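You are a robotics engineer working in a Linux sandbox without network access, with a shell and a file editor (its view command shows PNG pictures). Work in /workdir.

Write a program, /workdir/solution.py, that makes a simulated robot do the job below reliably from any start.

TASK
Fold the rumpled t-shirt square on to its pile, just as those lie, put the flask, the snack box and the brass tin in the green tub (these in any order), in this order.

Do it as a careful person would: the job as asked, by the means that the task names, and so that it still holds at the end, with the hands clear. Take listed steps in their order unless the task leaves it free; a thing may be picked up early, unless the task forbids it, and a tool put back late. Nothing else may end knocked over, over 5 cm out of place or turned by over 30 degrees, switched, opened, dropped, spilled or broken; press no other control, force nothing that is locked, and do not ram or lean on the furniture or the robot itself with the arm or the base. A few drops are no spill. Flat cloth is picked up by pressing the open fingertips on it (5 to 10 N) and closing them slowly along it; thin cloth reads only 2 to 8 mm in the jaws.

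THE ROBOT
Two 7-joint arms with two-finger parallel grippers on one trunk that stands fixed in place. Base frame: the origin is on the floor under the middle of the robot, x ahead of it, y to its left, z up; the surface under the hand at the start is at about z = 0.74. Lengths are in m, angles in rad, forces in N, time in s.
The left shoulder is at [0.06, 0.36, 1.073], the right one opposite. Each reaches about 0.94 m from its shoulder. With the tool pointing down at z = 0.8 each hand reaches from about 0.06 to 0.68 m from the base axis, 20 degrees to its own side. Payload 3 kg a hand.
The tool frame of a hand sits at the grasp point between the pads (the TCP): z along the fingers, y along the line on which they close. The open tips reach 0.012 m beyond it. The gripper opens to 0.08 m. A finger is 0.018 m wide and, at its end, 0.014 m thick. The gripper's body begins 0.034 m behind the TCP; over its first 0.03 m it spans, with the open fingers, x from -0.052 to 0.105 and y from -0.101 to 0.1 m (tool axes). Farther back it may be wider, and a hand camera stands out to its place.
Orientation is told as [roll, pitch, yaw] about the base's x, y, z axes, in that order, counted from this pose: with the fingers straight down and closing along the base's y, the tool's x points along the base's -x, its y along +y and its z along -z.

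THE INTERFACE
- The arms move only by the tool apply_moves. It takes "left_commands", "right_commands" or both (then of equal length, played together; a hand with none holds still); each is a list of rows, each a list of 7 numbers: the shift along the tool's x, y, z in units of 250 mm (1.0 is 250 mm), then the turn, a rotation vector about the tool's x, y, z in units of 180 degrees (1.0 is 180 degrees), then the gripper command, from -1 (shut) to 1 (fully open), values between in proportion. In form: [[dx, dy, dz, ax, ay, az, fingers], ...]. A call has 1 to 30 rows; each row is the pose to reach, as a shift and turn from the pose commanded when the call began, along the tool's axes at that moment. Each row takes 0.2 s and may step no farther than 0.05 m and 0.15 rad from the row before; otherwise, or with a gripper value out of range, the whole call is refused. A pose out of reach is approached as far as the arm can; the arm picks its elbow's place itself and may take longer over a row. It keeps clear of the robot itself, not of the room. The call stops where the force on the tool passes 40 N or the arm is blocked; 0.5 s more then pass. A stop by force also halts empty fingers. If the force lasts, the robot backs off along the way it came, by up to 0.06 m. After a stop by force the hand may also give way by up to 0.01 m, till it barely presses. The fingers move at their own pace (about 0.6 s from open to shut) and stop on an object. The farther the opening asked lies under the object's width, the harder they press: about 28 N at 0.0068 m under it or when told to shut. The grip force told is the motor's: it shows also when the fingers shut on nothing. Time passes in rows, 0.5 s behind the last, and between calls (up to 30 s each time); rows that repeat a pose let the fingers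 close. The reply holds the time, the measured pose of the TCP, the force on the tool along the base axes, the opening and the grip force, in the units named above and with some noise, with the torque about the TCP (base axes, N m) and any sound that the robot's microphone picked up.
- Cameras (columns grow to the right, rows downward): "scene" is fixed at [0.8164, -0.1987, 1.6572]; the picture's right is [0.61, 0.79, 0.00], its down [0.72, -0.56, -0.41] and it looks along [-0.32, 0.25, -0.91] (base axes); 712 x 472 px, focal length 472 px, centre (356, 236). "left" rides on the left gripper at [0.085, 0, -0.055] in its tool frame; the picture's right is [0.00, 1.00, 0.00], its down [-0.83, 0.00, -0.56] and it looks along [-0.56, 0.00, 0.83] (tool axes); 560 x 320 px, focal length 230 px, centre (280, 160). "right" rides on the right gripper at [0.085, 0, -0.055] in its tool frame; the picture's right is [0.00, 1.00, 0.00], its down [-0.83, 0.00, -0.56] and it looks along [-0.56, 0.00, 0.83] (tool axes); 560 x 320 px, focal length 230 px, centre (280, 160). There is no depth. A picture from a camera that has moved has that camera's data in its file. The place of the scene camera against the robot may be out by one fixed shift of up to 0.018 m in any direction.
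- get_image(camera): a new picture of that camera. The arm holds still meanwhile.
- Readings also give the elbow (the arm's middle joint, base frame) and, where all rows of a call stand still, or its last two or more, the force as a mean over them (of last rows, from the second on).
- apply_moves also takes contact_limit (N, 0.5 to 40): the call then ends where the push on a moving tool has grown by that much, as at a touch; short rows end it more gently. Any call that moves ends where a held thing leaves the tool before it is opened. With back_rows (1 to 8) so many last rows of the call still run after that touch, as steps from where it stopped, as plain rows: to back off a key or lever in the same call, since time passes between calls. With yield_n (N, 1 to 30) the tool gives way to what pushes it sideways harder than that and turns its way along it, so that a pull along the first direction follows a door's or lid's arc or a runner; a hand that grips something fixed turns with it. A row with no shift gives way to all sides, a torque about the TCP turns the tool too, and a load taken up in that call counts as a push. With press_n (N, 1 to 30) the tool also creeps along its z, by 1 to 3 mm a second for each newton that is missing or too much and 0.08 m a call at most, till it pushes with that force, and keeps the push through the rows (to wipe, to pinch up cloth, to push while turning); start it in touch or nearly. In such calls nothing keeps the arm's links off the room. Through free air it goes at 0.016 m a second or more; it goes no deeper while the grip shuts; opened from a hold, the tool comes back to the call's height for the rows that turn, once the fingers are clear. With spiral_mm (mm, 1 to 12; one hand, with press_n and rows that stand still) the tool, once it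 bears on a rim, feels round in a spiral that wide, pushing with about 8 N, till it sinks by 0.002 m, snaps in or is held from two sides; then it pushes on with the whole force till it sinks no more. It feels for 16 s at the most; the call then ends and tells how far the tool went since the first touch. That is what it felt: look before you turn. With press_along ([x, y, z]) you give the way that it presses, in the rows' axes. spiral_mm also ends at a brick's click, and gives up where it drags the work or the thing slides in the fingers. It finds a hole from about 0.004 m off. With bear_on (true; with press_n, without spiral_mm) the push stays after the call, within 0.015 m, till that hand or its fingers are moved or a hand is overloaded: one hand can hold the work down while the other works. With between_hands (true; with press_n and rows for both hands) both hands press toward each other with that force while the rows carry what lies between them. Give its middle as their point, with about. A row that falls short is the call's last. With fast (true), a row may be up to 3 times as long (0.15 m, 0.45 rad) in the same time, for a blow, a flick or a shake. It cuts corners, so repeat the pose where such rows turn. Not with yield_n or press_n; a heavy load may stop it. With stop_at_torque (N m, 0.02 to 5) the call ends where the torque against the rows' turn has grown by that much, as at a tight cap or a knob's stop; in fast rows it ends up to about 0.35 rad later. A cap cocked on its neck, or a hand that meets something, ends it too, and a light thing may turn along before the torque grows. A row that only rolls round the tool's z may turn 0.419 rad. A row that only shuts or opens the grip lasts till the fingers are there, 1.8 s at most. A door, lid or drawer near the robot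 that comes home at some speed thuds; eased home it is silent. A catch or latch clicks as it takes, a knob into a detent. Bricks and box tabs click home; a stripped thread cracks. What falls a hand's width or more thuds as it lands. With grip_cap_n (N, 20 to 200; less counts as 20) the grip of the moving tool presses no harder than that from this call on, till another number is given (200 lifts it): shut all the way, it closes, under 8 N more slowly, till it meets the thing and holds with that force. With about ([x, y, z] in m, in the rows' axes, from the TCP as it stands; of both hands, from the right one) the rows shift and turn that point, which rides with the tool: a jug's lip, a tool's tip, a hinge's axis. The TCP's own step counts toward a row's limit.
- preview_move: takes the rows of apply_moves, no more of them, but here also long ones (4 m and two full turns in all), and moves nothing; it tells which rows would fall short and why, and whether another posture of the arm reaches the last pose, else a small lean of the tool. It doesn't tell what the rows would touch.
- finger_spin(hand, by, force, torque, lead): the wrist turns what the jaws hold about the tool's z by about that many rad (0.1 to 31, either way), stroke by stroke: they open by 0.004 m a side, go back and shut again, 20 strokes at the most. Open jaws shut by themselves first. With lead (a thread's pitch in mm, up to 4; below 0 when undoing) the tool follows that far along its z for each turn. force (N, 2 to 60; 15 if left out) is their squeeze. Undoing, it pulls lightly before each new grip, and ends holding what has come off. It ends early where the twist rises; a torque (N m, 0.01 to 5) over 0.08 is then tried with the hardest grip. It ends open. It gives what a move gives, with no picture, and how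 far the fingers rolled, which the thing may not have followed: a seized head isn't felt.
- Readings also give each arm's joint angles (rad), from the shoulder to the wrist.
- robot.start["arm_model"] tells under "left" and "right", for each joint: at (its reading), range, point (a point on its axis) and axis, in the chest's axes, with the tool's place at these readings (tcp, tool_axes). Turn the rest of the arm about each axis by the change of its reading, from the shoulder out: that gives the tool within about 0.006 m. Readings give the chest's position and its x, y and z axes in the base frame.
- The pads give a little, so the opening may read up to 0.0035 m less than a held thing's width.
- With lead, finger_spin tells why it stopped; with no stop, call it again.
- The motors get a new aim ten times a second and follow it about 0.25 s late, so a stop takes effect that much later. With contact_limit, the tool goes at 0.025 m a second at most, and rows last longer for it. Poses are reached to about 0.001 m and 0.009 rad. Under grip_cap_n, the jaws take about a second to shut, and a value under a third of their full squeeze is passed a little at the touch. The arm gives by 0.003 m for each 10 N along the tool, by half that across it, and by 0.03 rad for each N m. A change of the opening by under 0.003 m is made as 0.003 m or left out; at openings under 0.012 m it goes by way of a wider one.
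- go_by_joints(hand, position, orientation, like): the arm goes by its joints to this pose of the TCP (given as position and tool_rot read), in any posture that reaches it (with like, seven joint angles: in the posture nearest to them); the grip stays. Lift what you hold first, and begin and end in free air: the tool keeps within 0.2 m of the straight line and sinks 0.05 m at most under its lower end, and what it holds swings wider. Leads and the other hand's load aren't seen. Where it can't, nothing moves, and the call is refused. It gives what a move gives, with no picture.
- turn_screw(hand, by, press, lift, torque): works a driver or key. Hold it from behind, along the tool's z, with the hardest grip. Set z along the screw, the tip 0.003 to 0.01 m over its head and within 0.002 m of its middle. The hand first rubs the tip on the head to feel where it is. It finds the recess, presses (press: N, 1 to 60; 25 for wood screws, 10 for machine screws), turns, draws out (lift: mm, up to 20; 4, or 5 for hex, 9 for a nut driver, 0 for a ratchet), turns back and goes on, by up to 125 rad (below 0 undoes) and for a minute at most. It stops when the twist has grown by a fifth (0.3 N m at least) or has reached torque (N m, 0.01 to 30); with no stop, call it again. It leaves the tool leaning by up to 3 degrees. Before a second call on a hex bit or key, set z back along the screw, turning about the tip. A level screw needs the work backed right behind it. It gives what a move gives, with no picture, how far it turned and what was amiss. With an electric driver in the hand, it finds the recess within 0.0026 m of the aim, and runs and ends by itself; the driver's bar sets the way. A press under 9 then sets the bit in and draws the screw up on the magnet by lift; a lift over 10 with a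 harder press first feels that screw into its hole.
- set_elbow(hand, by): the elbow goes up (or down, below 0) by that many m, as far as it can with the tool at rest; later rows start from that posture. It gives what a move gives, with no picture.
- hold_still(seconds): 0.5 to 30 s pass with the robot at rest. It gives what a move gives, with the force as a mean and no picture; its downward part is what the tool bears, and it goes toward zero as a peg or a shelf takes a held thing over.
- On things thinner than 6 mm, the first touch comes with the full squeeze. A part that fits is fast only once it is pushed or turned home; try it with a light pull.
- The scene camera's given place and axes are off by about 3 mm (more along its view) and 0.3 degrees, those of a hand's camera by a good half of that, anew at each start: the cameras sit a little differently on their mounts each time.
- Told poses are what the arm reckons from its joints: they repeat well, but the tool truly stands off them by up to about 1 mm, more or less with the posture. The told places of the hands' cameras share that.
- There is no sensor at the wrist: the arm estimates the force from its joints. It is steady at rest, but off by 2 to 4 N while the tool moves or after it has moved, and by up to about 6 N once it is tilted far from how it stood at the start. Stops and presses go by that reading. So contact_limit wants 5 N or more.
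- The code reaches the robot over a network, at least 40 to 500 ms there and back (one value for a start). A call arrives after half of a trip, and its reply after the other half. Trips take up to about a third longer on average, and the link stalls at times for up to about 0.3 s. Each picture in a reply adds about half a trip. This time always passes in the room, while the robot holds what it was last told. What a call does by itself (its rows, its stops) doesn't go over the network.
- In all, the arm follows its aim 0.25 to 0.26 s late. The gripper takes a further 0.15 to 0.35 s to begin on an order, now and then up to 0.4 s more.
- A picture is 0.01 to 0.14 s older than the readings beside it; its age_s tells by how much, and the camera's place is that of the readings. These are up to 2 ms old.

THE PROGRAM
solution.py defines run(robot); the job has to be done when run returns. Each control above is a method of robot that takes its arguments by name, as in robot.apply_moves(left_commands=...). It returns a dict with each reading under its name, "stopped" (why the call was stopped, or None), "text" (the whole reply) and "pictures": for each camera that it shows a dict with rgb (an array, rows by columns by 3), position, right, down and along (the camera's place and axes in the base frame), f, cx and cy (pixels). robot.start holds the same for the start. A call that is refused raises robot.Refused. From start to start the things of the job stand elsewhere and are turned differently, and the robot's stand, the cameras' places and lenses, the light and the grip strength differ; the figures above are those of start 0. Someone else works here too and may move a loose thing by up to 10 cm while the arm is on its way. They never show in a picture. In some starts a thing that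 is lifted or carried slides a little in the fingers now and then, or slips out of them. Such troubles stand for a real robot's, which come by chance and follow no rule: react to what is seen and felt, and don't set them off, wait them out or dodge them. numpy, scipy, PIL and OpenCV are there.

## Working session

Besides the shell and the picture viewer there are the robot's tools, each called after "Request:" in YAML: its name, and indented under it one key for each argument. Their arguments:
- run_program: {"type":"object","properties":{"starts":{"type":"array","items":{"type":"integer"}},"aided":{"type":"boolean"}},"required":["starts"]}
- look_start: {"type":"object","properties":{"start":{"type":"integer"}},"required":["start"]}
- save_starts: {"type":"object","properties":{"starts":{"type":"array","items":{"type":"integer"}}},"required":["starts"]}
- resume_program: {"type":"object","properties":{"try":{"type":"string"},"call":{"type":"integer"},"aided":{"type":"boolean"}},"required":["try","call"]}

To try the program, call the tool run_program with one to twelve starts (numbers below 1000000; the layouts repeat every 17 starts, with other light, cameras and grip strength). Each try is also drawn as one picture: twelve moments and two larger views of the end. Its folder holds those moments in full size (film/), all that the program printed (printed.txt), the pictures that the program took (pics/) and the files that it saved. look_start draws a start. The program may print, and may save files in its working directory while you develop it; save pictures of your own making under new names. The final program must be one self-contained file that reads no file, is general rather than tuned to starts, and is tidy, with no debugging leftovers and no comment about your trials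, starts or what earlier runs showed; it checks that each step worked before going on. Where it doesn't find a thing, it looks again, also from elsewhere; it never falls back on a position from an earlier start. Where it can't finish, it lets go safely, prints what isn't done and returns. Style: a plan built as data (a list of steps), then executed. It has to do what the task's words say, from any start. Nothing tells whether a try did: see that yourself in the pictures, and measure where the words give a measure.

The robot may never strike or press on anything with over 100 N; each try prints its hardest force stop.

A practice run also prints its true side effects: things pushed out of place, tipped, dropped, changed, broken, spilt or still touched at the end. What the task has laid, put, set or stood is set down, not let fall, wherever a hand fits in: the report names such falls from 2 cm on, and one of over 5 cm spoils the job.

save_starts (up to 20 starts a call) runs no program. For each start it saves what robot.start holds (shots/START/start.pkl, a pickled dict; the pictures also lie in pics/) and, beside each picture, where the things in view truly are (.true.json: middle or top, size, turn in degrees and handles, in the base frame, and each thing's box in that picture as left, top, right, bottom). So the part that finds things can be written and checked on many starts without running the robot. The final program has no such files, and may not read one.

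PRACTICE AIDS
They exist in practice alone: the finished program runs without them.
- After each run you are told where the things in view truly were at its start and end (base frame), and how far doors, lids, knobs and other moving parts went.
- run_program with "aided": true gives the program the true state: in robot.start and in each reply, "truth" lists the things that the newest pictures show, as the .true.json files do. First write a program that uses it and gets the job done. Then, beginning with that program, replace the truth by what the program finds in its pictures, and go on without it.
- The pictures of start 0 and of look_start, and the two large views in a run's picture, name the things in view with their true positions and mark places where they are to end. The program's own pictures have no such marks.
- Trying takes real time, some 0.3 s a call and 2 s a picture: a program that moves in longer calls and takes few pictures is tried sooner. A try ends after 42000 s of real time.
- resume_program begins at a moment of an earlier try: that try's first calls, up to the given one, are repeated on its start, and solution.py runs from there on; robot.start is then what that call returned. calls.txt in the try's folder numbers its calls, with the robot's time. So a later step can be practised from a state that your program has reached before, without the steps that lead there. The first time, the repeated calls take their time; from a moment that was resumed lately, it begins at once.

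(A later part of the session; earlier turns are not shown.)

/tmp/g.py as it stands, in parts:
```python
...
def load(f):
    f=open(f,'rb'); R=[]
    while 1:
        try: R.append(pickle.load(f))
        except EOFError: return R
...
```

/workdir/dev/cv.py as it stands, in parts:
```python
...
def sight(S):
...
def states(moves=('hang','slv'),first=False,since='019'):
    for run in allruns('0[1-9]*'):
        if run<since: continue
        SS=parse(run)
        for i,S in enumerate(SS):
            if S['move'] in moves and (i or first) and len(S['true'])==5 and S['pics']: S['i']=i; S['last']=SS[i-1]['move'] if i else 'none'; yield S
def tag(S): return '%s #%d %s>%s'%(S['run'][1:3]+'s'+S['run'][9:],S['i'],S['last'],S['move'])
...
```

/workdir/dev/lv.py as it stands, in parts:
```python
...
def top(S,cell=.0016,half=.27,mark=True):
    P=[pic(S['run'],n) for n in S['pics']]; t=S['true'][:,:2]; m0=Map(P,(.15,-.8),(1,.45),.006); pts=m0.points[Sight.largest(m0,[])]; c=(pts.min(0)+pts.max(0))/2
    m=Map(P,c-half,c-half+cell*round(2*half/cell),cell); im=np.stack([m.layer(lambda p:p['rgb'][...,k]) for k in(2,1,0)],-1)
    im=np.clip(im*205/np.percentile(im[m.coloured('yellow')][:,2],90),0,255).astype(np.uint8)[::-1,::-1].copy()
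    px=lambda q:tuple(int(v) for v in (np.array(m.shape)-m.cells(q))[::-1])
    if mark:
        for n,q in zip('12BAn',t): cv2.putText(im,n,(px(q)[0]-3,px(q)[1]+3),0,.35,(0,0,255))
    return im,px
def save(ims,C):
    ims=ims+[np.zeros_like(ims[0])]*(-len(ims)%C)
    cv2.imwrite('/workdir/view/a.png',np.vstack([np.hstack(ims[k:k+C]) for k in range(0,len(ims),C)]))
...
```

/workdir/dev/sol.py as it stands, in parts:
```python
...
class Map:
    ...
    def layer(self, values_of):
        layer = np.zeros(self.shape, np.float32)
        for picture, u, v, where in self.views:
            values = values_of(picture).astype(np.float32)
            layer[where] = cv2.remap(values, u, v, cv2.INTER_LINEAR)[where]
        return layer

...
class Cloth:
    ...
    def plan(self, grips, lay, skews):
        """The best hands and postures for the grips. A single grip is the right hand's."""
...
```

```bash
cd /workdir && ls runs/031_start221 runs/031_start219 | head -40; cat dev/hook.py; cat dev/e_full.py; cat dev/kn.py; cat dev/cv.py
```

```text
runs/031_start219:
calls.txt
film
film.png
log.txt
p001.pkl
p002.pkl
p003.pkl
p004.pkl
p005.pkl
p006.pkl
p007.pkl
p008.pkl
p009.pkl
p010.pkl
p011.pkl
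p012.pkl
p013.pkl
p014.pkl
p015.pkl
p016.pkl
p017.pkl
p018.pkl
p019.pkl
p020.pkl
p021.pkl
p022.pkl
p023.pkl
p024.pkl
p025.pkl
p026.pkl
p027.pkl
p028.pkl
p029.pkl
p030.pkl
p031.pkl
p032.pkl
p033.pkl
p034.pkl
p035.pkl


# ======================= development only =======================
import pickle as _pickle, time as _time, os as _os
def LOG(*a):
    with open('log.txt','a') as f: print(*a,file=f)
class Proxy:
    def __init__(s,robot):
        s.r=robot; s.start=robot.start; s.Refused=robot.Refused; s.n=0; s.calls=0; s.t0=_time.time(); s.truth={t['name']:t for t in robot.start.get('truth') or []}
    def __getattr__(s,name):
        def call(**kw):
            import sys
            fr=sys._getframe(1); names=[]
            while fr and len(names)<4:
                n=fr.f_code.co_name
                if n not in('move','play','picture','run','<dictcomp>','<listcomp>','<module>'): names.append(n)
                fr=fr.f_back
            s.calls+=1
            try: r=getattr(s.r,name)(**kw)
            except s.Refused as e: LOG(s.calls,'REFUSED',name,names,e); s.calls-=1; raise
            for t in r.get('truth') or []: s.truth[t['name']]=t
            if name=='get_image':
                s.n+=1; c=kw['camera']; _pickle.dump((r['pictures'][c],list(s.truth.values())),open(f'p{s.n:03d}.pkl','wb')); LOG(s.calls,f'PIC p{s.n:03d}',c,'<'.join(names[:3])); return r
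            ex=[l[:90] for l in r['text'].split('\n') if not l.startswith(('left_','right_','chest','time:','stops so far')) and 'joints allow' not in l and l.strip()]
            hs=[h for h in HANDS if h+'_commands' in kw or kw.get('hand')==h]
            LOG(s.calls,f"t={r['time']:.1f}/{_time.time()-s.t0:.0f}",'<'.join(names[:2]),'J' if name=='go_by_joints' else len(kw.get('left_commands') or kw.get('right_commands') or []),*[f"|{h[0]} {' '.join('%.3f'%v for v in r[h+'_position'])} F{' '.join('%.0f'%v for v in r[h+'_wrist_force'][:2])} {r[h+'_wrist_force'][2]:.1f} w{r[h+'_width']*1000:.1f} g{r[h+'_finger_force']:.0f}" for h in hs],*(['!!',ex] if ex or r['stopped'] else []))
            _pickle.dump({k:v for k,v in r.items() if k not in('pictures','text')},open('readings.pk','ab'))
            return r
        return call
def variant():
    for k in range(100):
        try: _os.close(_os.open(f'/tmp/var/{k}',_os.O_CREAT|_os.O_EXCL)); LOG('VARIANT',k); open(f'VARIANT_{k}','w'); return k
        except FileExistsError: pass
_begin=Rig.begin
def _logged_begin(self,choice):
    LOG('  choice %.1f'%choice.cost,{h:np.round(l[0][0][3:6],2).tolist() for h,l in choice.legs.items()}); _begin(self,choice)
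Rig.begin=_logged_begin
def face_down(robot):
    t=robot.truth['yellow t-shirt']; c=np.array(t['own_corners'])[:,:2]; d=(c[0]+c[1]-c[2]-c[3]); v=c[3]-c.mean(0); return d[0]*v[1]-d[1]*v[0]>0
def tlog(robot,tag):
    t=robot.truth.get('yellow t-shirt'); LOG('##',tag,t and ' '.join('(%.3f %.3f %.3f)'%tuple(q) for q in t['own_corners']+[t['neck']]),t and t['top_z'])
LIMIT=140*60
def _wrap(cls,name,fmt):
    f=getattr(cls,name)
    def g(*a,**k):
        r=f(*a,**k); LOG('  #',name,fmt(r,a)); return r
    setattr(cls,name,g)
_wrap(Sight,'fit',lambda r,a:('FLAT' if a[1] is FLAT else 'DBL',r[0].neck.round(3).tolist(),round(wrap(r[0].heading),2),round(r[1],3),'area %.3f'%a[0].area))
_wrap(Sight,'hem',lambda r,a:None if r is None else r.round(3).tolist())
for _n in('spread_by_hem','spread_by_sleeves','double'): _wrap(Shirt,_n,lambda r,a:r)
_wrap(Cloth,'pinch',lambda r,a:r); _wrap(Cloth,'catch',lambda r,a:r); _wrap(Cloth,'lay',lambda r,a:r)
_wrap(Bench,'see',lambda r,a:(a[1],r.centre.round(3).tolist(),round(r.heading,2)))
_fc=find_collar
def find_collar(*a,**k):
    r=_fc(*a,**k); LOG('  # collar %.3f'%r[0],np.round(r[1],3).tolist()); return r
_lt=hanging_sleeve
def hanging_sleeve(*a):
    r=_lt(*a); LOG('  # lowest',None if r[0] is None else r[0].round(3).tolist(),r[1]); return r
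_look=Shirt.look
def _l(s):
    if _time.time()-s.rig.robot.t0>LIMIT and s.bench.things['pile'].centre[1]<-.3: raise Trouble('time limit')
    _look(s); tlog(s.rig.robot,'look down=%s'%(face_down(s.rig.robot) if s.rig.robot.truth else '?'))
Shirt.look=_l
_pinch=Cloth.pinch
def _p(s,choice,pinch):
    if 0:
        try:
            W={h:np.vstack(l[1:]) for h,l in choice.legs.items()}
            r=s.rig.robot.r.preview_move(**{h+'_commands':s.rig.commands(h,w[-30:]) for h,w in W.items()}); s.rig.robot.calls+=1
            LOG('  # preview',' '.join(l for l in r['text'].split('\n') if not l.startswith(('left_','right_','chest','time:')))[:400])
        except s.rig.robot.Refused as e: LOG('  # preview refused',e)
    return _pinch(s,choice,pinch)
Cloth.pinch=_p
_wrap(Sight,'cuffs',lambda r,a:[q.round(3).tolist() for q,_ in r])
_mp=make_plan
def make_plan(bench,shirt):
    def w(action):
        name=getattr(action,'__name__',None) or action.args[0]
        def f():
            LOG('## STEP',name)
            if name=='take_off_pile' and _time.time()-bench.rig.robot.t0>LIMIT-45*60: LOG('## no time for retry'); raise Trouble('time limit')
            try: action()
            except Trouble as e: LOG('## TROUBLE',e); raise
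            except bench.rig.robot.Refused: raise
            except Exception:
                import traceback; LOG('## CRASH',traceback.format_exc()); raise Trouble('crash')
            finally:
                if name in('check_fold','put_pile_back'): LOG('## T',bench.rig.robot.truth.get('yellow t-shirt'),bench.things.get('pile'))
        return f
    return [s._replace(actions=[w(a) for a in s.actions],remedy=[w(a) for a in s.remedy]) for s in _mp(bench,shirt)]
_run=run
def run(robot): _run(Proxy(robot))
from cv import *
def knot(s,sig=7,er=5):
    shade=ndimage.gaussian_filter(s.plan.layer(brightness),.8); inside=ndimage.binary_erosion(s.cloth,iterations=3)
    gx,gy=np.array(np.gradient(shade))*inside
    a,b,c=(ndimage.gaussian_filter(v,sig) for v in(gx*gx,gx*gy,gy*gy))
    e=(a+c-np.hypot(a-c,2*b))*ndimage.binary_erosion(s.cloth,iterations=er)
    return s.plan.points.reshape(-1,2)[e.argmax()],e
if __name__=='__main__':
    L=[S for S in states(('hang','slv','hem')) if (S['last']=='hem' and S['match']<.86) or S['run'][-3:] in('219','175')]; print(len(L)); ims=[]
    for S in L:
        s=sight(S); im,px=top(S,.0025,.27); q,e=knot(s)
        cv2.circle(im,px(q),6,(255,0,0),2)
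        cv2.putText(im,tag(S),(2,11),0,.38,(255,255,255)); ims.append(im)
    save(ims,7)
"""cv.py: cache of Sights for all looks that were followed by a hang or a sleeve move"""
from lv import *
from chain import allruns
import os
def sight(S):
    f=f"/tmp/sights/{S['run']}_{S['pics'][0]}.pkl"; os.makedirs('/tmp/sights',exist_ok=True)
    P=[pic(S['run'],n) for n in S['pics']]
    if not os.path.exists(f):
        rig,bench,sh=state(S['run'],r'PIC p%03d '%S['pics'][0]); 
        shadows=[]
        for name,picture in itertools.product(('pile','brass tin'),P):
            box,top_=rig.obstacles[name]; eye,rim=np.array(picture['position']),box.rim(.016)
            shadows.append(cv2.convexHull(np.vstack([rim,eye[:2]+(rim-eye[:2])*(eye[2]-TABLE)/(eye[2]-top_)]).astype(np.float32))[:,0])
        pickle.dump((bench.low+.005,bench.high,shadows),open(f,'wb'))
    return Sight(P,*pickle.load(open(f,'rb')))
def states(moves=('hang','slv'),first=False,since='019'):
    for run in allruns('0[1-9]*'):
        if run<since: continue
        SS=parse(run)
        for i,S in enumerate(SS):
            if S['move'] in moves and (i or first) and len(S['true'])==5 and S['pics']: S['i']=i; S['last']=SS[i-1]['move'] if i else 'none'; yield S
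def tag(S): return '%s #%d %s>%s'%(S['run'][1:3]+'s'+S['run'][9:],S['i'],S['last'],S['move'])
if __name__=='__main__':
    L=list(states()); print(len(L)); ims=[]
    a,b=map(int,sys.argv[1:3])
    for S in L[a:b]:
        s=sight(S); im,px=top(S,.0025,.27)
        for k,(q,d) in enumerate(s.cuffs()[:3]): cv2.circle(im,px(q),5,[(255,0,0),(255,255,255),(0,0,0)][k],1+(k==0))
        cv2.putText(im,tag(S),(2,11),0,.38,(255,255,255)); ims.append(im)
    save(ims,7)
```

```bash
cd /workdir && grep -n "33[0-9]\|34[0-9]" runs/031_start221/calls.txt | head -30; grep -n -i "stop" runs/031_start221/log.txt | head; cat runs/031_start221/printed.txt | tail -30
```

```text
147:147 330.8 s apply_moves
148:148 333.8 s go_by_joints
149:149 336.4 s apply_moves
150:150 336.6 s get_image
151:151 338.8 s apply_moves
152:152 338.9 s get_image
153:153 343.4 s apply_moves
154:154 346.2 s go_by_joints
155:155 349.1 s apply_moves
330:330 797.9 s get_image
331:331 800.7 s apply_moves
332:332 801.6 s apply_moves
333:333 804.2 s apply_moves
334:334 804.4 s get_image
335:335 805.4 s apply_moves
336:336 810.5 s apply_moves
337:337 812.5 s apply_moves
338:338 816.2 s apply_moves
339:339 817.3 s apply_moves
340:340 818.9 s apply_moves
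341:341 820.2 s apply_moves
342:342 822.2 s apply_moves
343:343 823.1 s apply_moves
344:344 824.9 s apply_moves
345:345 825.1 s get_image
346:346 827.0 s apply_moves
347:347 827.9 s apply_moves
348:348 830.3 s apply_moves
349:349 830.5 s get_image
58:45 t=92.2/68 carry<bring 1 |r 0.505 -0.945 0.848 F1 -0 0.1 w49.0 g32 !! ['stopped in row 1 (right hand): the force on the tool changed by as much as was asked; the ']
109:86 t=197.0/141 carry<bring 1 |r 0.505 -0.644 0.768 F1 2 1.0 w53.4 g32 !! ['stopped in row 1 (right hand): the force on the tool changed by as much as was asked; the ']
132:104 t=239.6/171 carry<bring 1 |r 0.814 -0.405 0.768 F-1 0 3.3 w4.1 g32 !! ['stopped in row 1 (right hand): the force on the tool changed by as much as was asked; the ']
425:316 t=771.6/3031 carry<bring 1 |r 0.706 0.043 0.771 F-0 -1 1.8 w53.1 g19 !! ['stopped in row 1 (right hand): the force on the tool changed by as much as was asked; the ']
455:338 t=816.2/3060 carry<bring 30 |r 0.551 -0.470 0.797 F1 1 1.6 w53.6 g1 !! ['stopped in row 16 (right hand): the force on the tool passed its limit at 40 N (the readin']
456:339 t=817.3/3061 carry<bring 1 |r 0.549 -0.470 0.796 F-0 -1 1.7 w0.0 g16 !! ['stopped in row 1 (right hand): the force on the tool changed by as much as was asked; the ']
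480:358 t=857.4/3088 carry<bring 1 |r 0.661 -0.045 0.773 F0 0 2.5 w53.6 g32 !! ['stopped in row 1 (right hand): the force on the tool changed by as much as was asked; the ']
513:383 t=924.2/3142 carry<bring 1 |r 0.740 -0.033 0.853 F1 0 -1.9 w49.0 g33 !! ['stopped in row 1 (right hand): the force on the tool changed by as much as was asked; the ']
```

```bash
cd /workdir && sed -n 425,485p runs/031_start221/log.txt | cut -c1-260; sed -n 80,135p runs/031_start221/log.txt | cut -c1-200
```

```text
316 t=771.6/3031 carry<bring 1 |r 0.706 0.043 0.771 F-0 -1 1.8 w53.1 g19 !! ['stopped in row 1 (right hand): the force on the tool changed by as much as was asked; the ']
317 t=772.9/3032 carry<bring 1 |r 0.706 0.043 0.771 F0 -1 2.4 w67.0 g0
318 t=774.1/3033 carry<bring 3 |r 0.691 0.038 0.874 F-2 1 0.2 w67.0 g0
  choice 0.4 {'left': [1.57, -0.0, -0.43]}
319 t=777.6/3035 go_home<begin 13 |r 0.500 -0.340 1.030 F0 3 1.7 w67.0 g0
320 t=781.6/3038 go_by_joints<take_posture J |l 0.500 0.340 1.030 F-1 -0 -0.1 w20.3 g0
321 t=784.2/3039 enter<begin 9 |l 0.705 0.097 0.976 F1 0 2.1 w80.0 g0
322 PIC p050 left look_down<see<g
  # see ('snack box', [0.709, 0.046], np.float64(-2.79))
## STEP brass tin
  choice 0.1 {'right': [0.0, -0.43, -0.0]}
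323 t=787.1/3041 go_home<begin 9 |l 0.500 0.340 1.029 F0 -0 0.2 w80.0 g0
324 t=789.3/3042 go_by_joints<take_posture J |r 0.500 -0.340 1.030 F-0 0 1.0 w67.0 g0
325 t=791.7/3044 enter<begin 8 |r 0.558 -0.645 0.979 F2 1 0.7 w80.0 g0
326 PIC p051 right look_down<see<g
  # see ('brass tin', [0.504, -0.645], np.float64(0.0))
  choice 0.0 {'left': [1.57, -0.0, -0.43]}
327 t=794.4/3046 go_home<begin 8 |r 0.499 -0.340 1.030 F2 0 1.6 w80.0 g0
328 t=795.3/3046 take_posture<enter 1 |l 0.500 0.340 1.030 F-0 -1 0.8 w80.0 g0
329 t=797.7/3048 enter<begin 9 |l 0.692 0.055 1.065 F0 0 1.2 w80.0 g0
330 PIC p052 left look_down<see<g
  # see ('tub', [0.691, 0.002], np.float64(-1.22))
  choice 0.1 {'right': [0.0, 0.0, 0.0]}
331 t=800.7/3050 go_home<begin 9 |l 0.500 0.340 1.029 F0 -1 0.5 w80.0 g0
332 t=801.6/3050 take_posture<enter 1 |r 0.500 -0.340 1.030 F-1 -1 0.8 w80.0 g0
333 t=804.2/3052 enter<begin 10 |r 0.504 -0.645 0.880 F0 1 0.7 w80.0 g0
334 PIC p053 right aim_again<carry<bring
335 t=805.4/3053 aim_again<carry 1 |r 0.506 -0.645 0.879 F-0 -1 2.6 w80.0 g0
336 t=810.5/3055 carry<bring 4 |r 0.506 -0.645 0.768 F1 1 1.9 w80.0 g0
337 t=812.5/3057 carry<bring 1 |r 0.506 -0.645 0.768 F1 1 2.0 w53.6 g32
338 t=816.2/3060 carry<bring 30 |r 0.551 -0.470 0.797 F1 1 1.6 w53.6 g1 !! ['stopped in row 16 (right hand): the force on the tool passed its limit at 40 N (the readin']
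339 t=817.3/3061 carry<bring 1 |r 0.549 -0.470 0.796 F-0 -1 1.7 w0.0 g16 !! ['stopped in row 1 (right hand): the force on the tool changed by as much as was asked; the ']
340 t=818.9/3062 carry<bring 1 |r 0.550 -0.469 0.796 F1 1 1.5 w67.6 g0
341 t=820.2/3063 carry<bring 3 |r 0.550 -0.469 0.906 F1 -1 2.0 w67.6 g0
  choice 0.0 {'right': [0.0, -0.43, -0.0]}
342 t=822.2/3064 go_home<begin 6 |r 0.501 -0.340 1.030 F1 -1 0.3 w67.6 g0
343 t=823.1/3065 take_posture<enter 1 |r 0.501 -0.340 1.030 F0 1 0.5 w67.6 g0
344 t=824.9/3066 enter<begin 5 |r 0.606 -0.469 0.978 F0 2 1.3 w79.5 g0
345 PIC p054 right look_down<see<g
  # see ('brass tin', [0.545, -0.483], np.float64(0.0))
  choice 0.0 {'left': [1.57, -0.0, -0.43]}
346 t=827.0/3067 go_home<begin 5 |r 0.501 -0.340 1.030 F1 -0 1.1 w79.5 g0
347 t=827.9/3068 take_posture<enter 1 |l 0.500 0.340 1.030 F-0 1 0.0 w80.0 g0
348 t=830.3/3069 enter<begin 9 |l 0.691 0.056 1.064 F-0 -1 -0.2 w80.0 g0
349 PIC p055 left look_down<see<g
  # see ('tub', [0.691, 0.002], np.float64(-1.22))
  choice 0.7 {'right': [2.94, 0.0, -0.0]}
350 t=833.2/3071 go_home<begin 9 |l 0.499 0.340 1.029 F0 -1 -0.6 w80.0 g0
351 t=838.3/3074 take_posture<enter 22 |r 0.501 -0.339 1.030 F0 0 0.2 w79.5 g0
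352 t=840.5/3075 enter<begin 7 |r 0.546 -0.483 0.878 F1 1 0.9 w79.5 g0
353 PIC p056 right aim_again<carry<bring
354 t=841.6/3076 aim_again<carry 1 |r 0.544 -0.481 0.879 F3 -0 1.8 w79.5 g0
355 t=846.8/3079 carry<bring 4 |r 0.544 -0.482 0.767 F1 -0 0.6 w79.5 g0
356 t=848.7/3081 carry<bring 1 |r 0.544 -0.481 0.768 F2 -0 0.8 w53.6 g32
357 t=855.4/3086 carry<bring 30 |r 0.662 -0.046 0.797 F1 1 -0.2 w53.6 g32
358 t=857.4/3088 carry<bring 1 |r 0.661 -0.045 0.773 F0 0 2.5 w53.6 g32 !! ['stopped in row 1 (right hand): the force on the tool changed by as much as was asked; the ']
359 t=858.7/3089 carry<bring 1 |r 0.661 -0.045 0.773 F0 0 2.5 w67.6 g0
360 t=860.0/3090 carry<bring 3 |r 0.662 -0.045 0.884 F1 0 1.2 w67.6 g0
  choice 0.0 {'left': [1.57, -0.0, -0.43]}
361 t=862.8/3091 go_home<begin 10 |r 0.500 -0.340 1.030 F1 1 0.4 w67.6 g0
362 t=863.6/3092 take_posture<enter 1 |l 0.500 0.340 1.030 F-1 -1 0.1 w80.0 g0
62 t=129.9/92 carry<bring 1 |r 0.515 0.026 0.767 F0 1 3.4 w53.1 g20
63 t=136.6/99 carry<bring 30 |r 0.510 -0.432 0.867 F0 1 -0.9 w53.1 g19
64 t=141.4/104 carry<bring 21 |r 0.505 -0.781 0.792 F0 -1 1.9 w53.1 g19
65 t=143.2/105 carry<bring 1 |r 0.506 -0.781 0.766 F0 1 5.8 w53.1 g19
66 t=144.5/106 carry<bring 1 |r 0.504 -0.780 0.764 F-0 0 1.3 w67.0 g0
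67 t=145.7/107 carry<bring 3 |r 0.505 -0.780 0.869 F2 -0 -0.6 w67.0 g0
  choice 0.0 {'right': [1.57, -0.0, -0.43]}
68 t=149.9/109 go_home<begin 13 |r 0.500 -0.341 1.030 F-1 -0 1.3 w67.0 g0
69 t=152.1/111 go_by_joints<take_posture J |r 0.500 -0.340 1.030 F0 -1 1.5 w67.0 g0
70 t=154.9/112 enter<begin 10 |r 0.505 -0.726 0.971 F0 -1 1.2 w80.0 g0
71 PIC p016 right look_down<see<g
  # see ('snack box', [0.506, -0.778], np.float64(-1.47))
  choice 0.2 {'left': [-3.14, 0.43, 0.0]}
72 t=157.9/114 go_home<begin 10 |r 0.499 -0.340 1.030 F1 -1 -0.6 w80.0 g0
73 t=161.1/116 swing_out<begin 9 |l 0.499 0.340 1.030 F-0 0 -0.3 w80.0 g0
74 t=162.0/116 take_posture<enter 1 |l 0.499 0.340 1.030 F-0 0 -0.4 w80.0 g0
75 t=163.7/117 enter<begin 5 |l 0.598 0.200 0.979 F0 0 0.5 w80.0 g0
76 PIC p017 left look_down<see<g
  # see ('brass tin', [0.654, 0.201], np.float64(-0.01))
  choice 3.1 {'right': [-1.47, -0.05, 0.5]}
77 t=166.5/120 go_home<begin 5 |l 0.498 0.339 1.030 F-0 -0 0.1 w80.0 g0
78 t=171.8/123 go_by_joints<take_posture J |r 0.500 -0.340 1.030 F1 -1 2.3 w80.0 g0
79 t=175.6/125 enter<begin 15 |r 0.659 0.148 0.865 F2 2 -1.8 w80.0 g0
80 PIC p018 right aim_again<carry<bring
81 t=176.7/126 aim_again<carry 1 |r 0.661 0.149 0.865 F1 2 -0.5 w80.0 g0
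82 t=181.8/128 carry<bring 4 |r 0.655 0.202 0.768 F1 0 -0.1 w80.0 g0
83 t=183.6/129 carry<bring 1 |r 0.655 0.202 0.768 F1 0 -0.1 w53.4 g32
84 t=190.3/135 carry<bring 30 |r 0.563 -0.314 0.868 F1 1 -1.2 w53.4 g32
85 t=195.0/139 carry<bring 20 |r 0.505 -0.645 0.793 F2 2 0.5 w53.4 g32
86 t=197.0/141 carry<bring 1 |r 0.505 -0.644 0.768 F1 2 1.0 w53.4 g32 !! ['stopped in row 1 (right hand): the force on the tool changed by as much as was asked; the ']
87 t=198.1/142 carry<bring 1 |r 0.505 -0.644 0.768 F1 2 1.1 w67.6 g0
88 t=199.4/143 carry<bring 3 |r 0.558 -0.646 0.867 F1 0 1.0 w67.6 g0
  choice 0.0 {'right': [0.0, -0.43, -0.0]}
89 t=202.4/144 go_home<begin 11 |r 0.500 -0.341 1.032 F-0 -1 1.1 w67.6 g0
90 t=203.9/145 go_by_joints<take_posture J |r 0.500 -0.340 1.030 F-0 0 1.0 w67.6 g0
91 t=206.2/146 enter<begin 8 |r 0.559 -0.645 0.978 F1 2 1.3 w79.5 g0
92 PIC p019 right look_down<see<g
  # see ('brass tin', [0.504, -0.645], np.float64(0.0))
  choice 0.0 {'left': [-3.14, 0.43, 0.0]}
93 t=208.8/148 go_home<begin 8 |r 0.500 -0.340 1.030 F1 -1 0.5 w79.5 g0
94 t=209.7/149 take_posture<enter 1 |l 0.499 0.340 1.030 F1 -0 -0.4 w80.0 g0
95 t=212.4/150 enter<begin 10 |l 0.635 0.001 1.064 F-0 0 0.4 w80.0 g0
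96 PIC p020 left look_down<see<g
  # see ('tub', [0.688, 0.001], np.float64(-1.22))
  choice 0.1 {'right': [1.92, 0.0, -0.0]}
97 t=216.4/153 go_home<begin 10 |l 0.499 0.340 1.030 F0 0 0.5 w80.0 g0
98 t=220.1/155 take_posture<enter 15 |r 0.500 -0.340 1.030 F-0 1 1.2 w79.5 g0
99 t=222.8/156 enter<begin 10 |r 0.612 -0.026 0.885 F0 -1 0.6 w39.4 g0
100 t=228.2/159 carry<bring 4 |r 0.612 -0.026 0.768 F1 0 2.5 w39.4 g0
101 t=229.6/160 carry<bring 1 |r 0.612 -0.026 0.768 F0 -0 2.6 w4.1 g32
102 t=236.4/168 carry<bring 30 |r 0.814 -0.405 0.818 F-1 0 -0.7 w4.1 g32
103 t=237.4/169 carry<bring 1 |r 0.814 -0.405 0.793 F1 0 -1.2 w4.1 g32
104 t=239.6/171 carry<bring 1 |r 0.814 -0.405 0.768 F-1 0 3.3 w4.1 g32 !! ['stopped in row 1 (right hand): the force on the tool changed by as much as was asked; the ']
105 t=240.9/172 carry<bring 1 |r 0.814 -0.405 0.768 F-1 0 2.8 w18.0 g0
106 t=242.2/173 carry<bring 3 |r 0.814 -0.405 0.885 F-1 -1 0.7 w18.0 g0
  choice 0.4 {'right': [3.14, 0.43, -0.0]}
```

```bash
cd /workdir && python3 - <<'E'
import pickle
from PIL import Image
import numpy as np
ims=[]
for n in (53,54,56):
    p,t=pickle.load(open(f'runs/031_start221/p{n:03d}.pkl','rb'))
    ims.append(p['rgb'])
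    print(n,[(q['name'],q.get('middle') or q.get('centre') or q.get('top'),q.get('turn_deg')) for q in t])
Image.fromarray(np.vstack(ims)).save('view/a.png')
print(t[0])
E
grep -n "see ('pile'" runs/031_start221/log.txt
```

```text
53 [('yellow t-shirt', [0.682, -0.654, 0.795], None), ('flask', [0.505, -0.945, 0.807], None), ('school basket', [0.691, 0.002, 0.745], None), ('snack box', [0.709, 0.045, 0.763], None), ('brass tin', [0.505, -0.645, 0.762], None), ('green tub', [0.691, 0.002, 0.765], None), ('folded yellow t-shirt', [0.698, -0.653, 0.75], None)]
54 [('yellow t-shirt', [0.682, -0.654, 0.795], None), ('flask', [0.505, -0.945, 0.807], None), ('school basket', [0.691, 0.002, 0.745], None), ('snack box', [0.709, 0.045, 0.763], None), ('brass tin', [0.546, -0.483, 0.762], None), ('green tub', [0.691, 0.002, 0.765], None), ('folded yellow t-shirt', [0.698, -0.653, 0.75], None)]
56 [('yellow t-shirt', [0.682, -0.654, 0.795], None), ('flask', [0.505, -0.945, 0.807], None), ('school basket', [0.691, 0.002, 0.745], None), ('snack box', [0.709, 0.045, 0.763], None), ('brass tin', [0.546, -0.483, 0.762], None), ('green tub', [0.691, 0.002, 0.765], None), ('folded yellow t-shirt', [0.698, -0.653, 0.75], None)]
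{'name': 'yellow t-shirt', 'centre': [0.682, -0.654, 0.795], 'corners': [[0.785, -0.742, 0.791], [0.787, -0.568, 0.794], [0.58, -0.576, 0.796], [0.586, -0.728, 0.814]], 'top_z': 0.828, 'own_corners': [[0.788, -0.628, 0.783], [0.77, -0.656, 0.783], [0.702, -0.603, 0.783], [0.708, -0.699, 0.791]], 'lies_open': 0.27, 'neck': [0.793, -0.65, 0.792]}
29:  # see ('pile', [0.689, -0.655], np.float64(0.01))
281:  # see ('pile', [0.689, -0.656], np.float64(0.02))
295:  # see ('pile', [0.565, -0.355], np.float64(0.51))
309:  # see ('pile', [0.536, -0.145], np.float64(-0.21))
363:  # see ('pile', [0.624, -0.448], np.float64(0.42))
377:  # see ('pile', [0.687, -0.654], np.float64(0.03))
```

View /workdir/view/a.png

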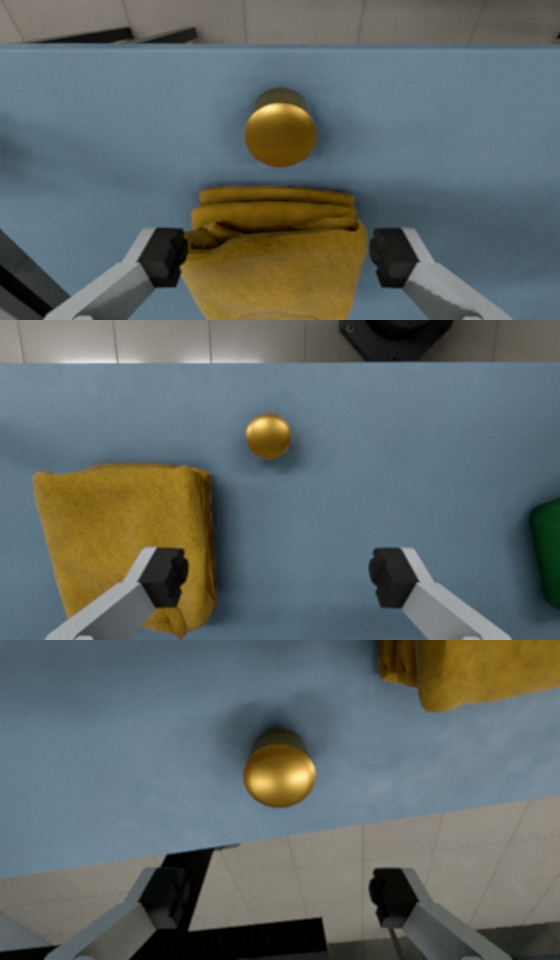

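```bash
cd /workdir/dev && cat src/[0-9]*.py 2>/dev/null; cat ../src/[0-9]*.py > sol.py; cat lv.py; cat chain.py | head -60; python3 lv.py 6 0.002 031_start219:0,1,2,3,4,5,6,7,8,9,10,11,12,13,14,15,16,17
```

```text
"""lv.py COLS CELL run:i,j,... : looks in top view, with true points"""
from rp import *
from chain import parse
def top(S,cell=.0016,half=.27,mark=True):
    P=[pic(S['run'],n) for n in S['pics']]; t=S['true'][:,:2]; m0=Map(P,(.15,-.8),(1,.45),.006); pts=m0.points[Sight.largest(m0,[])]; c=(pts.min(0)+pts.max(0))/2
    m=Map(P,c-half,c-half+cell*round(2*half/cell),cell); im=np.stack([m.layer(lambda p:p['rgb'][...,k]) for k in(2,1,0)],-1)
    im=np.clip(im*205/np.percentile(im[m.coloured('yellow')][:,2],90),0,255).astype(np.uint8)[::-1,::-1].copy()
    px=lambda q:tuple(int(v) for v in (np.array(m.shape)-m.cells(q))[::-1])
    if mark:
        for n,q in zip('12BAn',t): cv2.putText(im,n,(px(q)[0]-3,px(q)[1]+3),0,.35,(0,0,255))
    return im,px
def save(ims,C):
    ims=ims+[np.zeros_like(ims[0])]*(-len(ims)%C)
    cv2.imwrite('/workdir/view/a.png',np.vstack([np.hstack(ims[k:k+C]) for k in range(0,len(ims),C)]))
if __name__=='__main__':
    ims=[]
    for a in sys.argv[3:]:
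        run,_,sel=a.partition(':'); SS=parse(run)
        for i in (map(int,sel.split(',')) if sel else range(len(SS))):
            im,px=top(SS[i],float(sys.argv[2]))
            for g in (SS[i]['grips'] if SS[i]['grips'] is not None else []): cv2.circle(im,px(g),4,(255,0,0),1)
            cv2.putText(im,'%s #%d %s %.2f'%(run[1:3]+'s'+run[9:],i,SS[i]['move'],SS[i]['match']),(2,11),0,.4,(255,255,255)); ims.append(im)
    save(ims,int(sys.argv[1]))
"""chain.py: for every look of the logged runs: the move made, and what true points were gripped"""
import re,glob,sys,os,pickle,numpy as np
def parse(run):
    L=open(f'/workdir/runs/{run}/log.txt').read().split('\n'); out=[]; cur=[]; S=None; step=''
    for l in L:
        m=re.match(r'\d+ PIC p(\d+) (\w+) (.*)',l)
        if m and (m[3].startswith('look_down<look') or 'search' in m[3]) and 'survey' not in m[3] and 'see' not in m[3]: cur.append(int(m[1]))
        if l.startswith('## STEP') and 'spread_and' not in l: S=None
        if l.startswith('## STEP'): step=l[8:]
        if l.startswith('## look'):
            lk=np.array([[float(v) for v in g.split()] for g in re.findall(r'\(([^)]*)\)',l)])
            S=dict(run=run,pics=cur[-2:] if len(cur)<4 else cur[-8:],true=lk,move='',grips=None,match=0,step=step); cur=[]
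            if 'spread_and' in step: out.append(S)
        if S is None: continue
        m=re.search(r"fit \('FLAT'.*\(([0-9.]+)\), 'area",l)
        if m: S['match']=float(m[1])
        if ' pinch<' in l or 'lift<' in l:
            g=re.findall(r'\|([lr]) (\S+) (\S+) (\S+)',l)
            if S['grips'] is None and g: S['grips']=np.array([[float(x),float(y)] for _,x,y,_ in g])
        for k,n in(('# catch','hang'),('spread_by_hem True','hem'),('spread_by_sleeves True','slv'),('# double True','dbl')):
            if k in l: S['move']=n
    return out
def allruns(pat='0[23]*'): return sorted(os.path.basename(os.path.dirname(f)) for f in glob.glob(f'/workdir/runs/{pat}/log.txt'))
if __name__=='__main__':
  for run in allruns():
    if run<'024': continue
    s=[]
    for S in parse(run):
        if not S['move']: s.append('.'); continue
        t=S['true']
        if len(t)<5 or S['grips'] is None: s.append(S['move']); continue
        near=lambda g:(lambda d:'12BAn'[d.argmin()] if d.min()<.06 else '?')(np.hypot(*(t[:,:2]-g).T))
        s.append(S['move']+('' if S['move']=='dbl' else ':'+''.join(near(g) for g in S['grips'])))
    if len(s)>4: print(run[1:3]+run[9:].rjust(4),' '.join(s))
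    else: print('.',end='')
```

View /workdir/view/a.png

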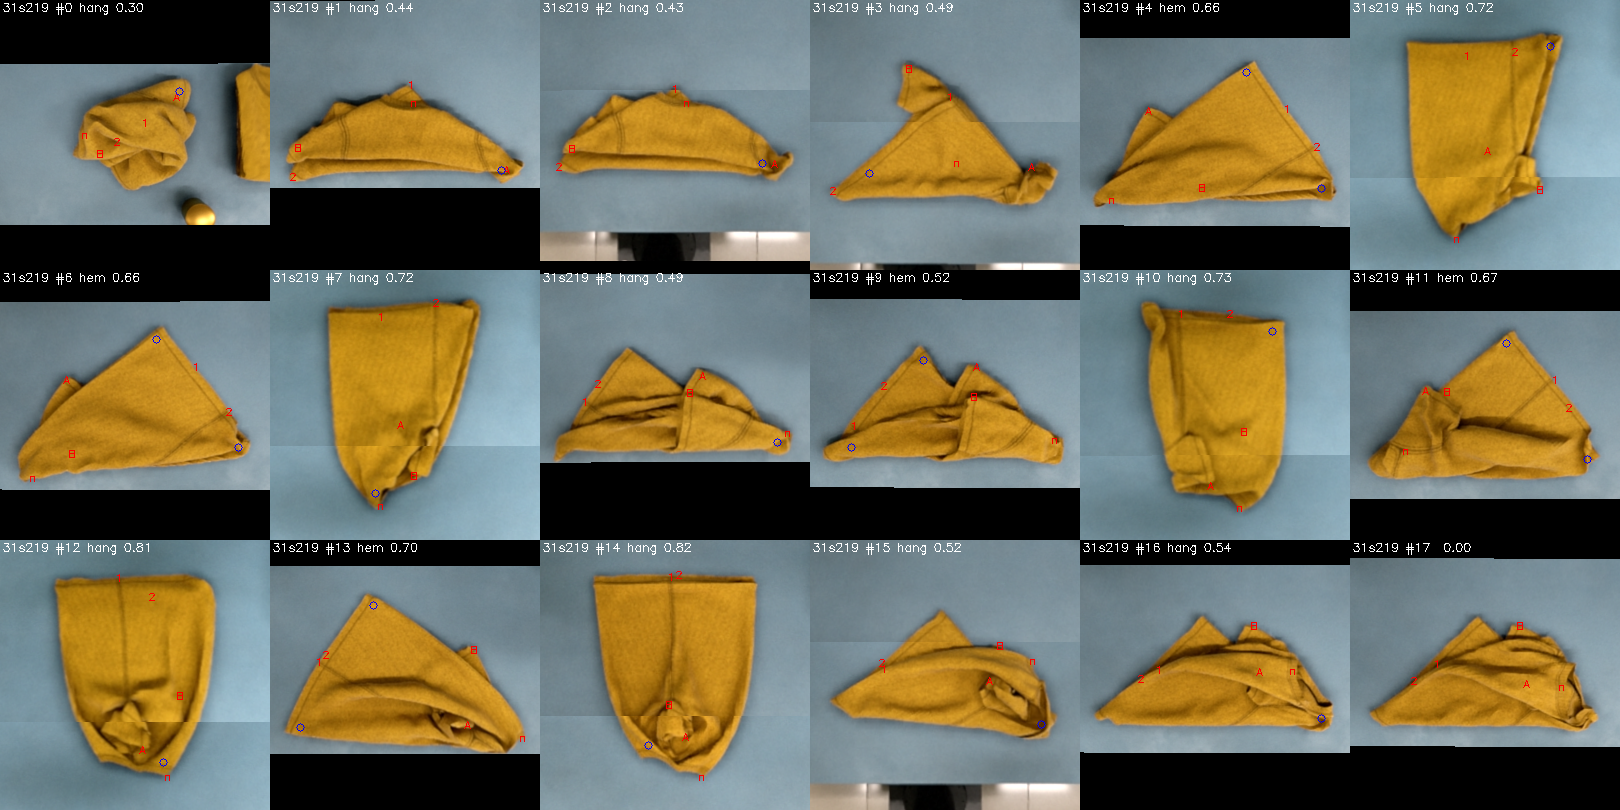

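```bash
cd /workdir && grep -n "## look\|# cuffs\|# hem\|# lowest\|choice\|spread_by" runs/031_start219/log.txt | sed -n '/## look/,$p' | cut -c1-210 | head -70; ls dev; cat dev/rp.py | head -40
```

```text
185:## look down=True (0.490 -0.492 0.741) (0.453 -0.437 0.741) (0.429 -0.402 0.745) (0.542 -0.557 0.741) (0.466 -0.372 0.741) 0.813
187:  # hem None
188:  # hem None
189:  # cuffs [[0.548, -0.582], [0.423, -0.361], [0.386, -0.545], [0.504, -0.375]]
190:  choice 1.1 {'right': [-0.13, 0.0, -0.0]}
206:  # lowest [0.513, -0.105, 1.034] 0.0
217:  choice 0.0 {'right': [0.0, -0.43, 0.0]}
222:## look down=False (0.540 -0.033 0.742) (0.356 0.201 0.752) (0.415 0.192 0.766) (0.371 -0.225 0.741) (0.504 -0.040 0.748) 0.773
224:  # hem None
225:  # hem None
226:  # cuffs [[0.351, -0.229]]
227:  # spread_by_sleeves False
228:  # hem None
229:  # cuffs [[0.351, -0.229]]
230:  choice 2.1 {'right': [1.86, 0.09, -0.29]}
247:  # lowest [0.479, -0.096, 1.042] 0.0
258:  choice 0.0 {'right': [3.14, 0.43, -0.0]}
263:  choice 0.0 {'right': [3.14, 0.43, -0.0]}
270:## look down=False (0.538 -0.034 0.742) (0.382 0.198 0.751) (0.418 0.171 0.768) (0.389 -0.234 0.746) (0.511 -0.058 0.751) 0.78
272:  # hem None
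273:  # hem None
274:  # cuffs [[0.367, -0.209], [0.376, 0.183], [0.535, -0.037]]
275:  # spread_by_sleeves False
276:  # hem None
277:  # cuffs [[0.367, -0.209], [0.376, 0.183], [0.535, -0.037]]
278:  choice 1.4 {'right': [1.4, -0.03, -0.15]}
295:  # lowest [0.549, -0.166, 1.048] -1.0
306:  choice 0.0 {'right': [3.14, 0.43, -0.0]}
311:  choice 0.0 {'right': [3.14, 0.43, -0.0]}
318:## look down=True (0.585 -0.053 0.774) (0.398 0.180 0.748) (0.641 0.028 0.741) (0.445 -0.217 0.757) (0.453 -0.067 0.742) 0.787
320:  # hem None
321:  # hem None
322:  # cuffs [[0.447, 0.121], [0.449, -0.247], [0.6, 0.041]]
323:  # spread_by_sleeves False
324:  # hem None
325:  # cuffs [[0.447, 0.121], [0.449, -0.247], [0.6, 0.041]]
326:  choice 1.2 {'right': [2.27, -0.0, 0.0]}
343:  # lowest [0.602, -0.161, 1.002] -0.0
354:  choice 0.0 {'right': [0.0, -0.43, 0.0]}
359:## look down=True (0.567 -0.157 0.742) (0.492 -0.216 0.745) (0.410 0.012 0.750) (0.562 0.119 0.743) (0.386 0.193 0.775) 0.784
361:  # hem [[0.39, -0.248], [0.655, -0.094]]
362:  choice 0.8 {'left': [-2.62, -0.13, -0.08], 'right': [0.52, -0.13, -0.08]}
378:  # spread_by_hem True
379:  choice 0.4 {'left': [-3.14, 0.43, 0.0]}
384:  choice 0.0 {'left': [-3.14, 0.43, 0.0]}
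391:## look down=True (0.777 0.011 0.742) (0.785 -0.084 0.742) (0.510 -0.134 0.745) (0.589 -0.031 0.741) (0.412 0.031 0.750) 0.783
393:  # hem [[0.52, -0.136], [0.813, -0.177]]
394:  # cuffs []
395:  choice 1.1 {'right': [0.62, 0.0, 0.0]}
411:  # lowest [0.543, -0.066, 1.028] -1.0
422:  choice 0.0 {'right': [0.0, -0.43, 0.0]}
427:## look down=True (0.579 -0.142 0.742) (0.490 -0.208 0.745) (0.406 0.107 0.760) (0.553 0.117 0.746) (0.358 0.185 0.751) 0.779
429:  # hem [[0.418, -0.247], [0.653, -0.077]]
430:  choice 0.2 {'left': [-2.51, -0.0, -0.0], 'right': [0.63, 0.0, 0.0]}
445:  # spread_by_hem True
446:  choice 0.4 {'left': [-3.14, 0.43, 0.0]}
451:  choice 0.0 {'left': [-3.14, 0.43, 0.0]}
458:## look down=True (0.793 0.026 0.742) (0.821 -0.084 0.743) (0.476 -0.040 0.763) (0.578 -0.013 0.741) (0.416 0.025 0.756) 0.794
460:  # hem [[0.478, -0.066], [0.815, -0.169]]
461:  # cuffs []
462:  choice 1.1 {'right': [1.55, 0.0, 0.0]}
479:  # lowest [0.596, -0.127, 1.012] -0.0
490:  choice 0.0 {'right': [3.14, 0.43, -0.0]}
495:## look down=False (0.482 0.154 0.745) (0.518 0.128 0.742) (0.499 -0.055 0.767) (0.534 -0.080 0.741) (0.420 -0.251 0.742) 0.78
497:  # hem None
498:  # hem None
499:  # cuffs [[0.392, -0.254], [0.386, 0.151]]
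500:  # spread_by_sleeves False
501:  # hem None
502:  # cuffs [[0.392, -0.254], [0.386, 0.151]]
both.sh
cat.py
chain.py
cv.py
data.py
dbl.py
e_end.py
e_full.py
e_gap.py
e_heap.py
e_push.py
e_redo.py
e_res.py
e_res_tail.py
e_s2.py
e_steer.py
e_survey.py
ed.py
edges.py
ev.sh
fake.py
fits.py
fitview.py
fv.py
fv2.py
hems.py
hemw.py
hook.py
k_all.py
k_cloth.py
k_cloth_v.py
k_end.py
k_park.py
k_push.py
k_things.py
k_v.py
k_z.py
kin.py
kn.py
lay.py
lg.sh
looks.py
lv.py
mk.sh
old
ortho.py
pv.py
pw.py
r_fold.py
r_land.py
replay.py
rp.py
seam.py
sheet.py
sol.py
st.py
sum.sh
t_fall.py
t_wr.py
t_wr2.py
top.py
tr.py
v_last.py
wrapl.py
xlib.py
"""rebuild the program's state from a run's log, up to the first line that matches"""
import re,pickle,sys,numpy as np
sys.path.insert(0,'/workdir/dev')
import sol
from sol import *
def explain(rig,c,ignore=()):
    paths={}
    for h,l in c.legs.items():
        w=np.vstack(l); paths[h]=np.concatenate([rig.raised(h,w[0])[::-1],w,rig.raised(h,w[-1])])
    d=subdivided(paths,.06,.3); tr={}; print('  cost %.1f'%c.cost)
    for h in HANDS:
        arm=rig.arms[h]
        if h not in d: tr[h]=arm.balls(arm.posture(rig.waiting(h,c.postures[h])[None],0))[0]; continue
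        q=c.postures[h][None]; rows=[]; T=[]
        for k,w in enumerate(d[h]):
            ob=[v for n,v in rig.obstacles.items() if n not in ignore]
            cost,t=arm.rehearse(q,w[None,None],ob,rig.wall); free=arm.rehearse(q,w[None,None],[],9)[0]; q0=q; q,m=arm.follow(q,w[None]); T.append(t[0,0]); rows.append((cost[0],k,w,q[0],m[0],np.abs(q-q0).max(),cost[0]-free[0]))
        tr[h]=np.array(T); c0,k,w,q,m,j,o=max(rows,key=lambda r:r[0]); mg=np.minimum(q-arm.low,arm.high-q)
        print('   ',h,'%.1f at %d/%d'%(c0,k,len(rows)),w.round(2),'miss %.0f margin j%d %.2f elbow %.2f jump %.2f obst %.1f'%(m*1000,mg.argmin()+1,mg.min(),q[3],j,o),'pinch',c.legs[h][1][-1][:6].round(2))
    g=length(tr['left'][:,:,None]-tr['right'][:,None])-BALL_RADII-BALL_RADII[:,None]; k=np.unravel_index(g.argmin(),g.shape); print('    gap %.3f'%g.min(),[int(v) for v in k],[d[h][k[0]].round(2).tolist() for h in d])
class Fake:
    class Refused(Exception): pass
    def __init__(s,start): s.start=start
def pic(run,n): return pickle.load(open(f'/workdir/runs/{run}/p{int(n):03d}.pkl','rb'))[0]
def truth(run,n): return {t['name']:t for t in pickle.load(open(f'/workdir/runs/{run}/p{int(n):03d}.pkl','rb'))[1]}
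def readings(run):
    out=[]
    with open(f'/workdir/runs/{run}/readings.pk','rb') as f:
        while 1:
            try: out.append(pickle.load(f))
            except EOFError: return out
def state(run,until,nth=0):
    n=int(run.split('start')[1]); st=pickle.load(open(f'/workdir/shots/{n%17}/start.pkl','rb'))
    st['chest position']=readings(run)[0]['chest position']
    rig=Rig(Fake(st)); bench=Bench(rig); sh=Shirt(rig,bench)
    for h in HANDS: rig.aim[h]=way(HOME[h][:2],HOME[h][2])
    P=[pic(run,k) for k in range(1,9)]; bench.low,bench.high=find_table(P); rig.wall=bench.high[0]+.02; bench.overview=P
    for name in KINDS:
        b=find_thing(P,name)
        if b is not None: bench.note(name,b); bench.homes[name]=b
```

```bash
cd /workdir/dev && cat > kn.py <<'E'
from cv import *
def knot(s,sig=7,er=5,pw=1.):
    shade=ndimage.gaussian_filter(s.plan.layer(brightness),.8); inside=ndimage.binary_erosion(s.cloth,iterations=3)
    g=np.array(np.gradient(shade))*inside
    n=np.hypot(*g); g=g*np.minimum(1,pw/(n+1e-9))
    gx,gy=g
    a,b,c=(ndimage.gaussian_filter(v,sig) for v in(gx*gx,gx*gy,gy*gy))
    e=(a+c-np.hypot(a-c,2*b))*ndimage.binary_erosion(s.cloth,iterations=er)
    return s.plan.points.reshape(-1,2)[e.argmax()],e
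if __name__=='__main__':
    L=[S for S in states(('hang','slv','hem')) if (S['last']=='hem' and S['match']<.86) or (S['run'][-3:] in('219','175') and S['i']>3)]; print(len(L)); ims=[]
    for S in L:
        s=sight(S); im,px=top(S,.0022,.25)
        for k,col in zip([(7,5,1.),(9,5,.04),(12,5,.04)],[(255,0,0),(255,255,255),(0,0,0)]):
            q,e=knot(s,*k); cv2.circle(im,px(q),6,col,1)
        cv2.putText(im,tag(S),(2,11),0,.38,(255,255,255)); ims.append(im)
    save(ims,7)
E
python3 kn.py
```

```text
22
```

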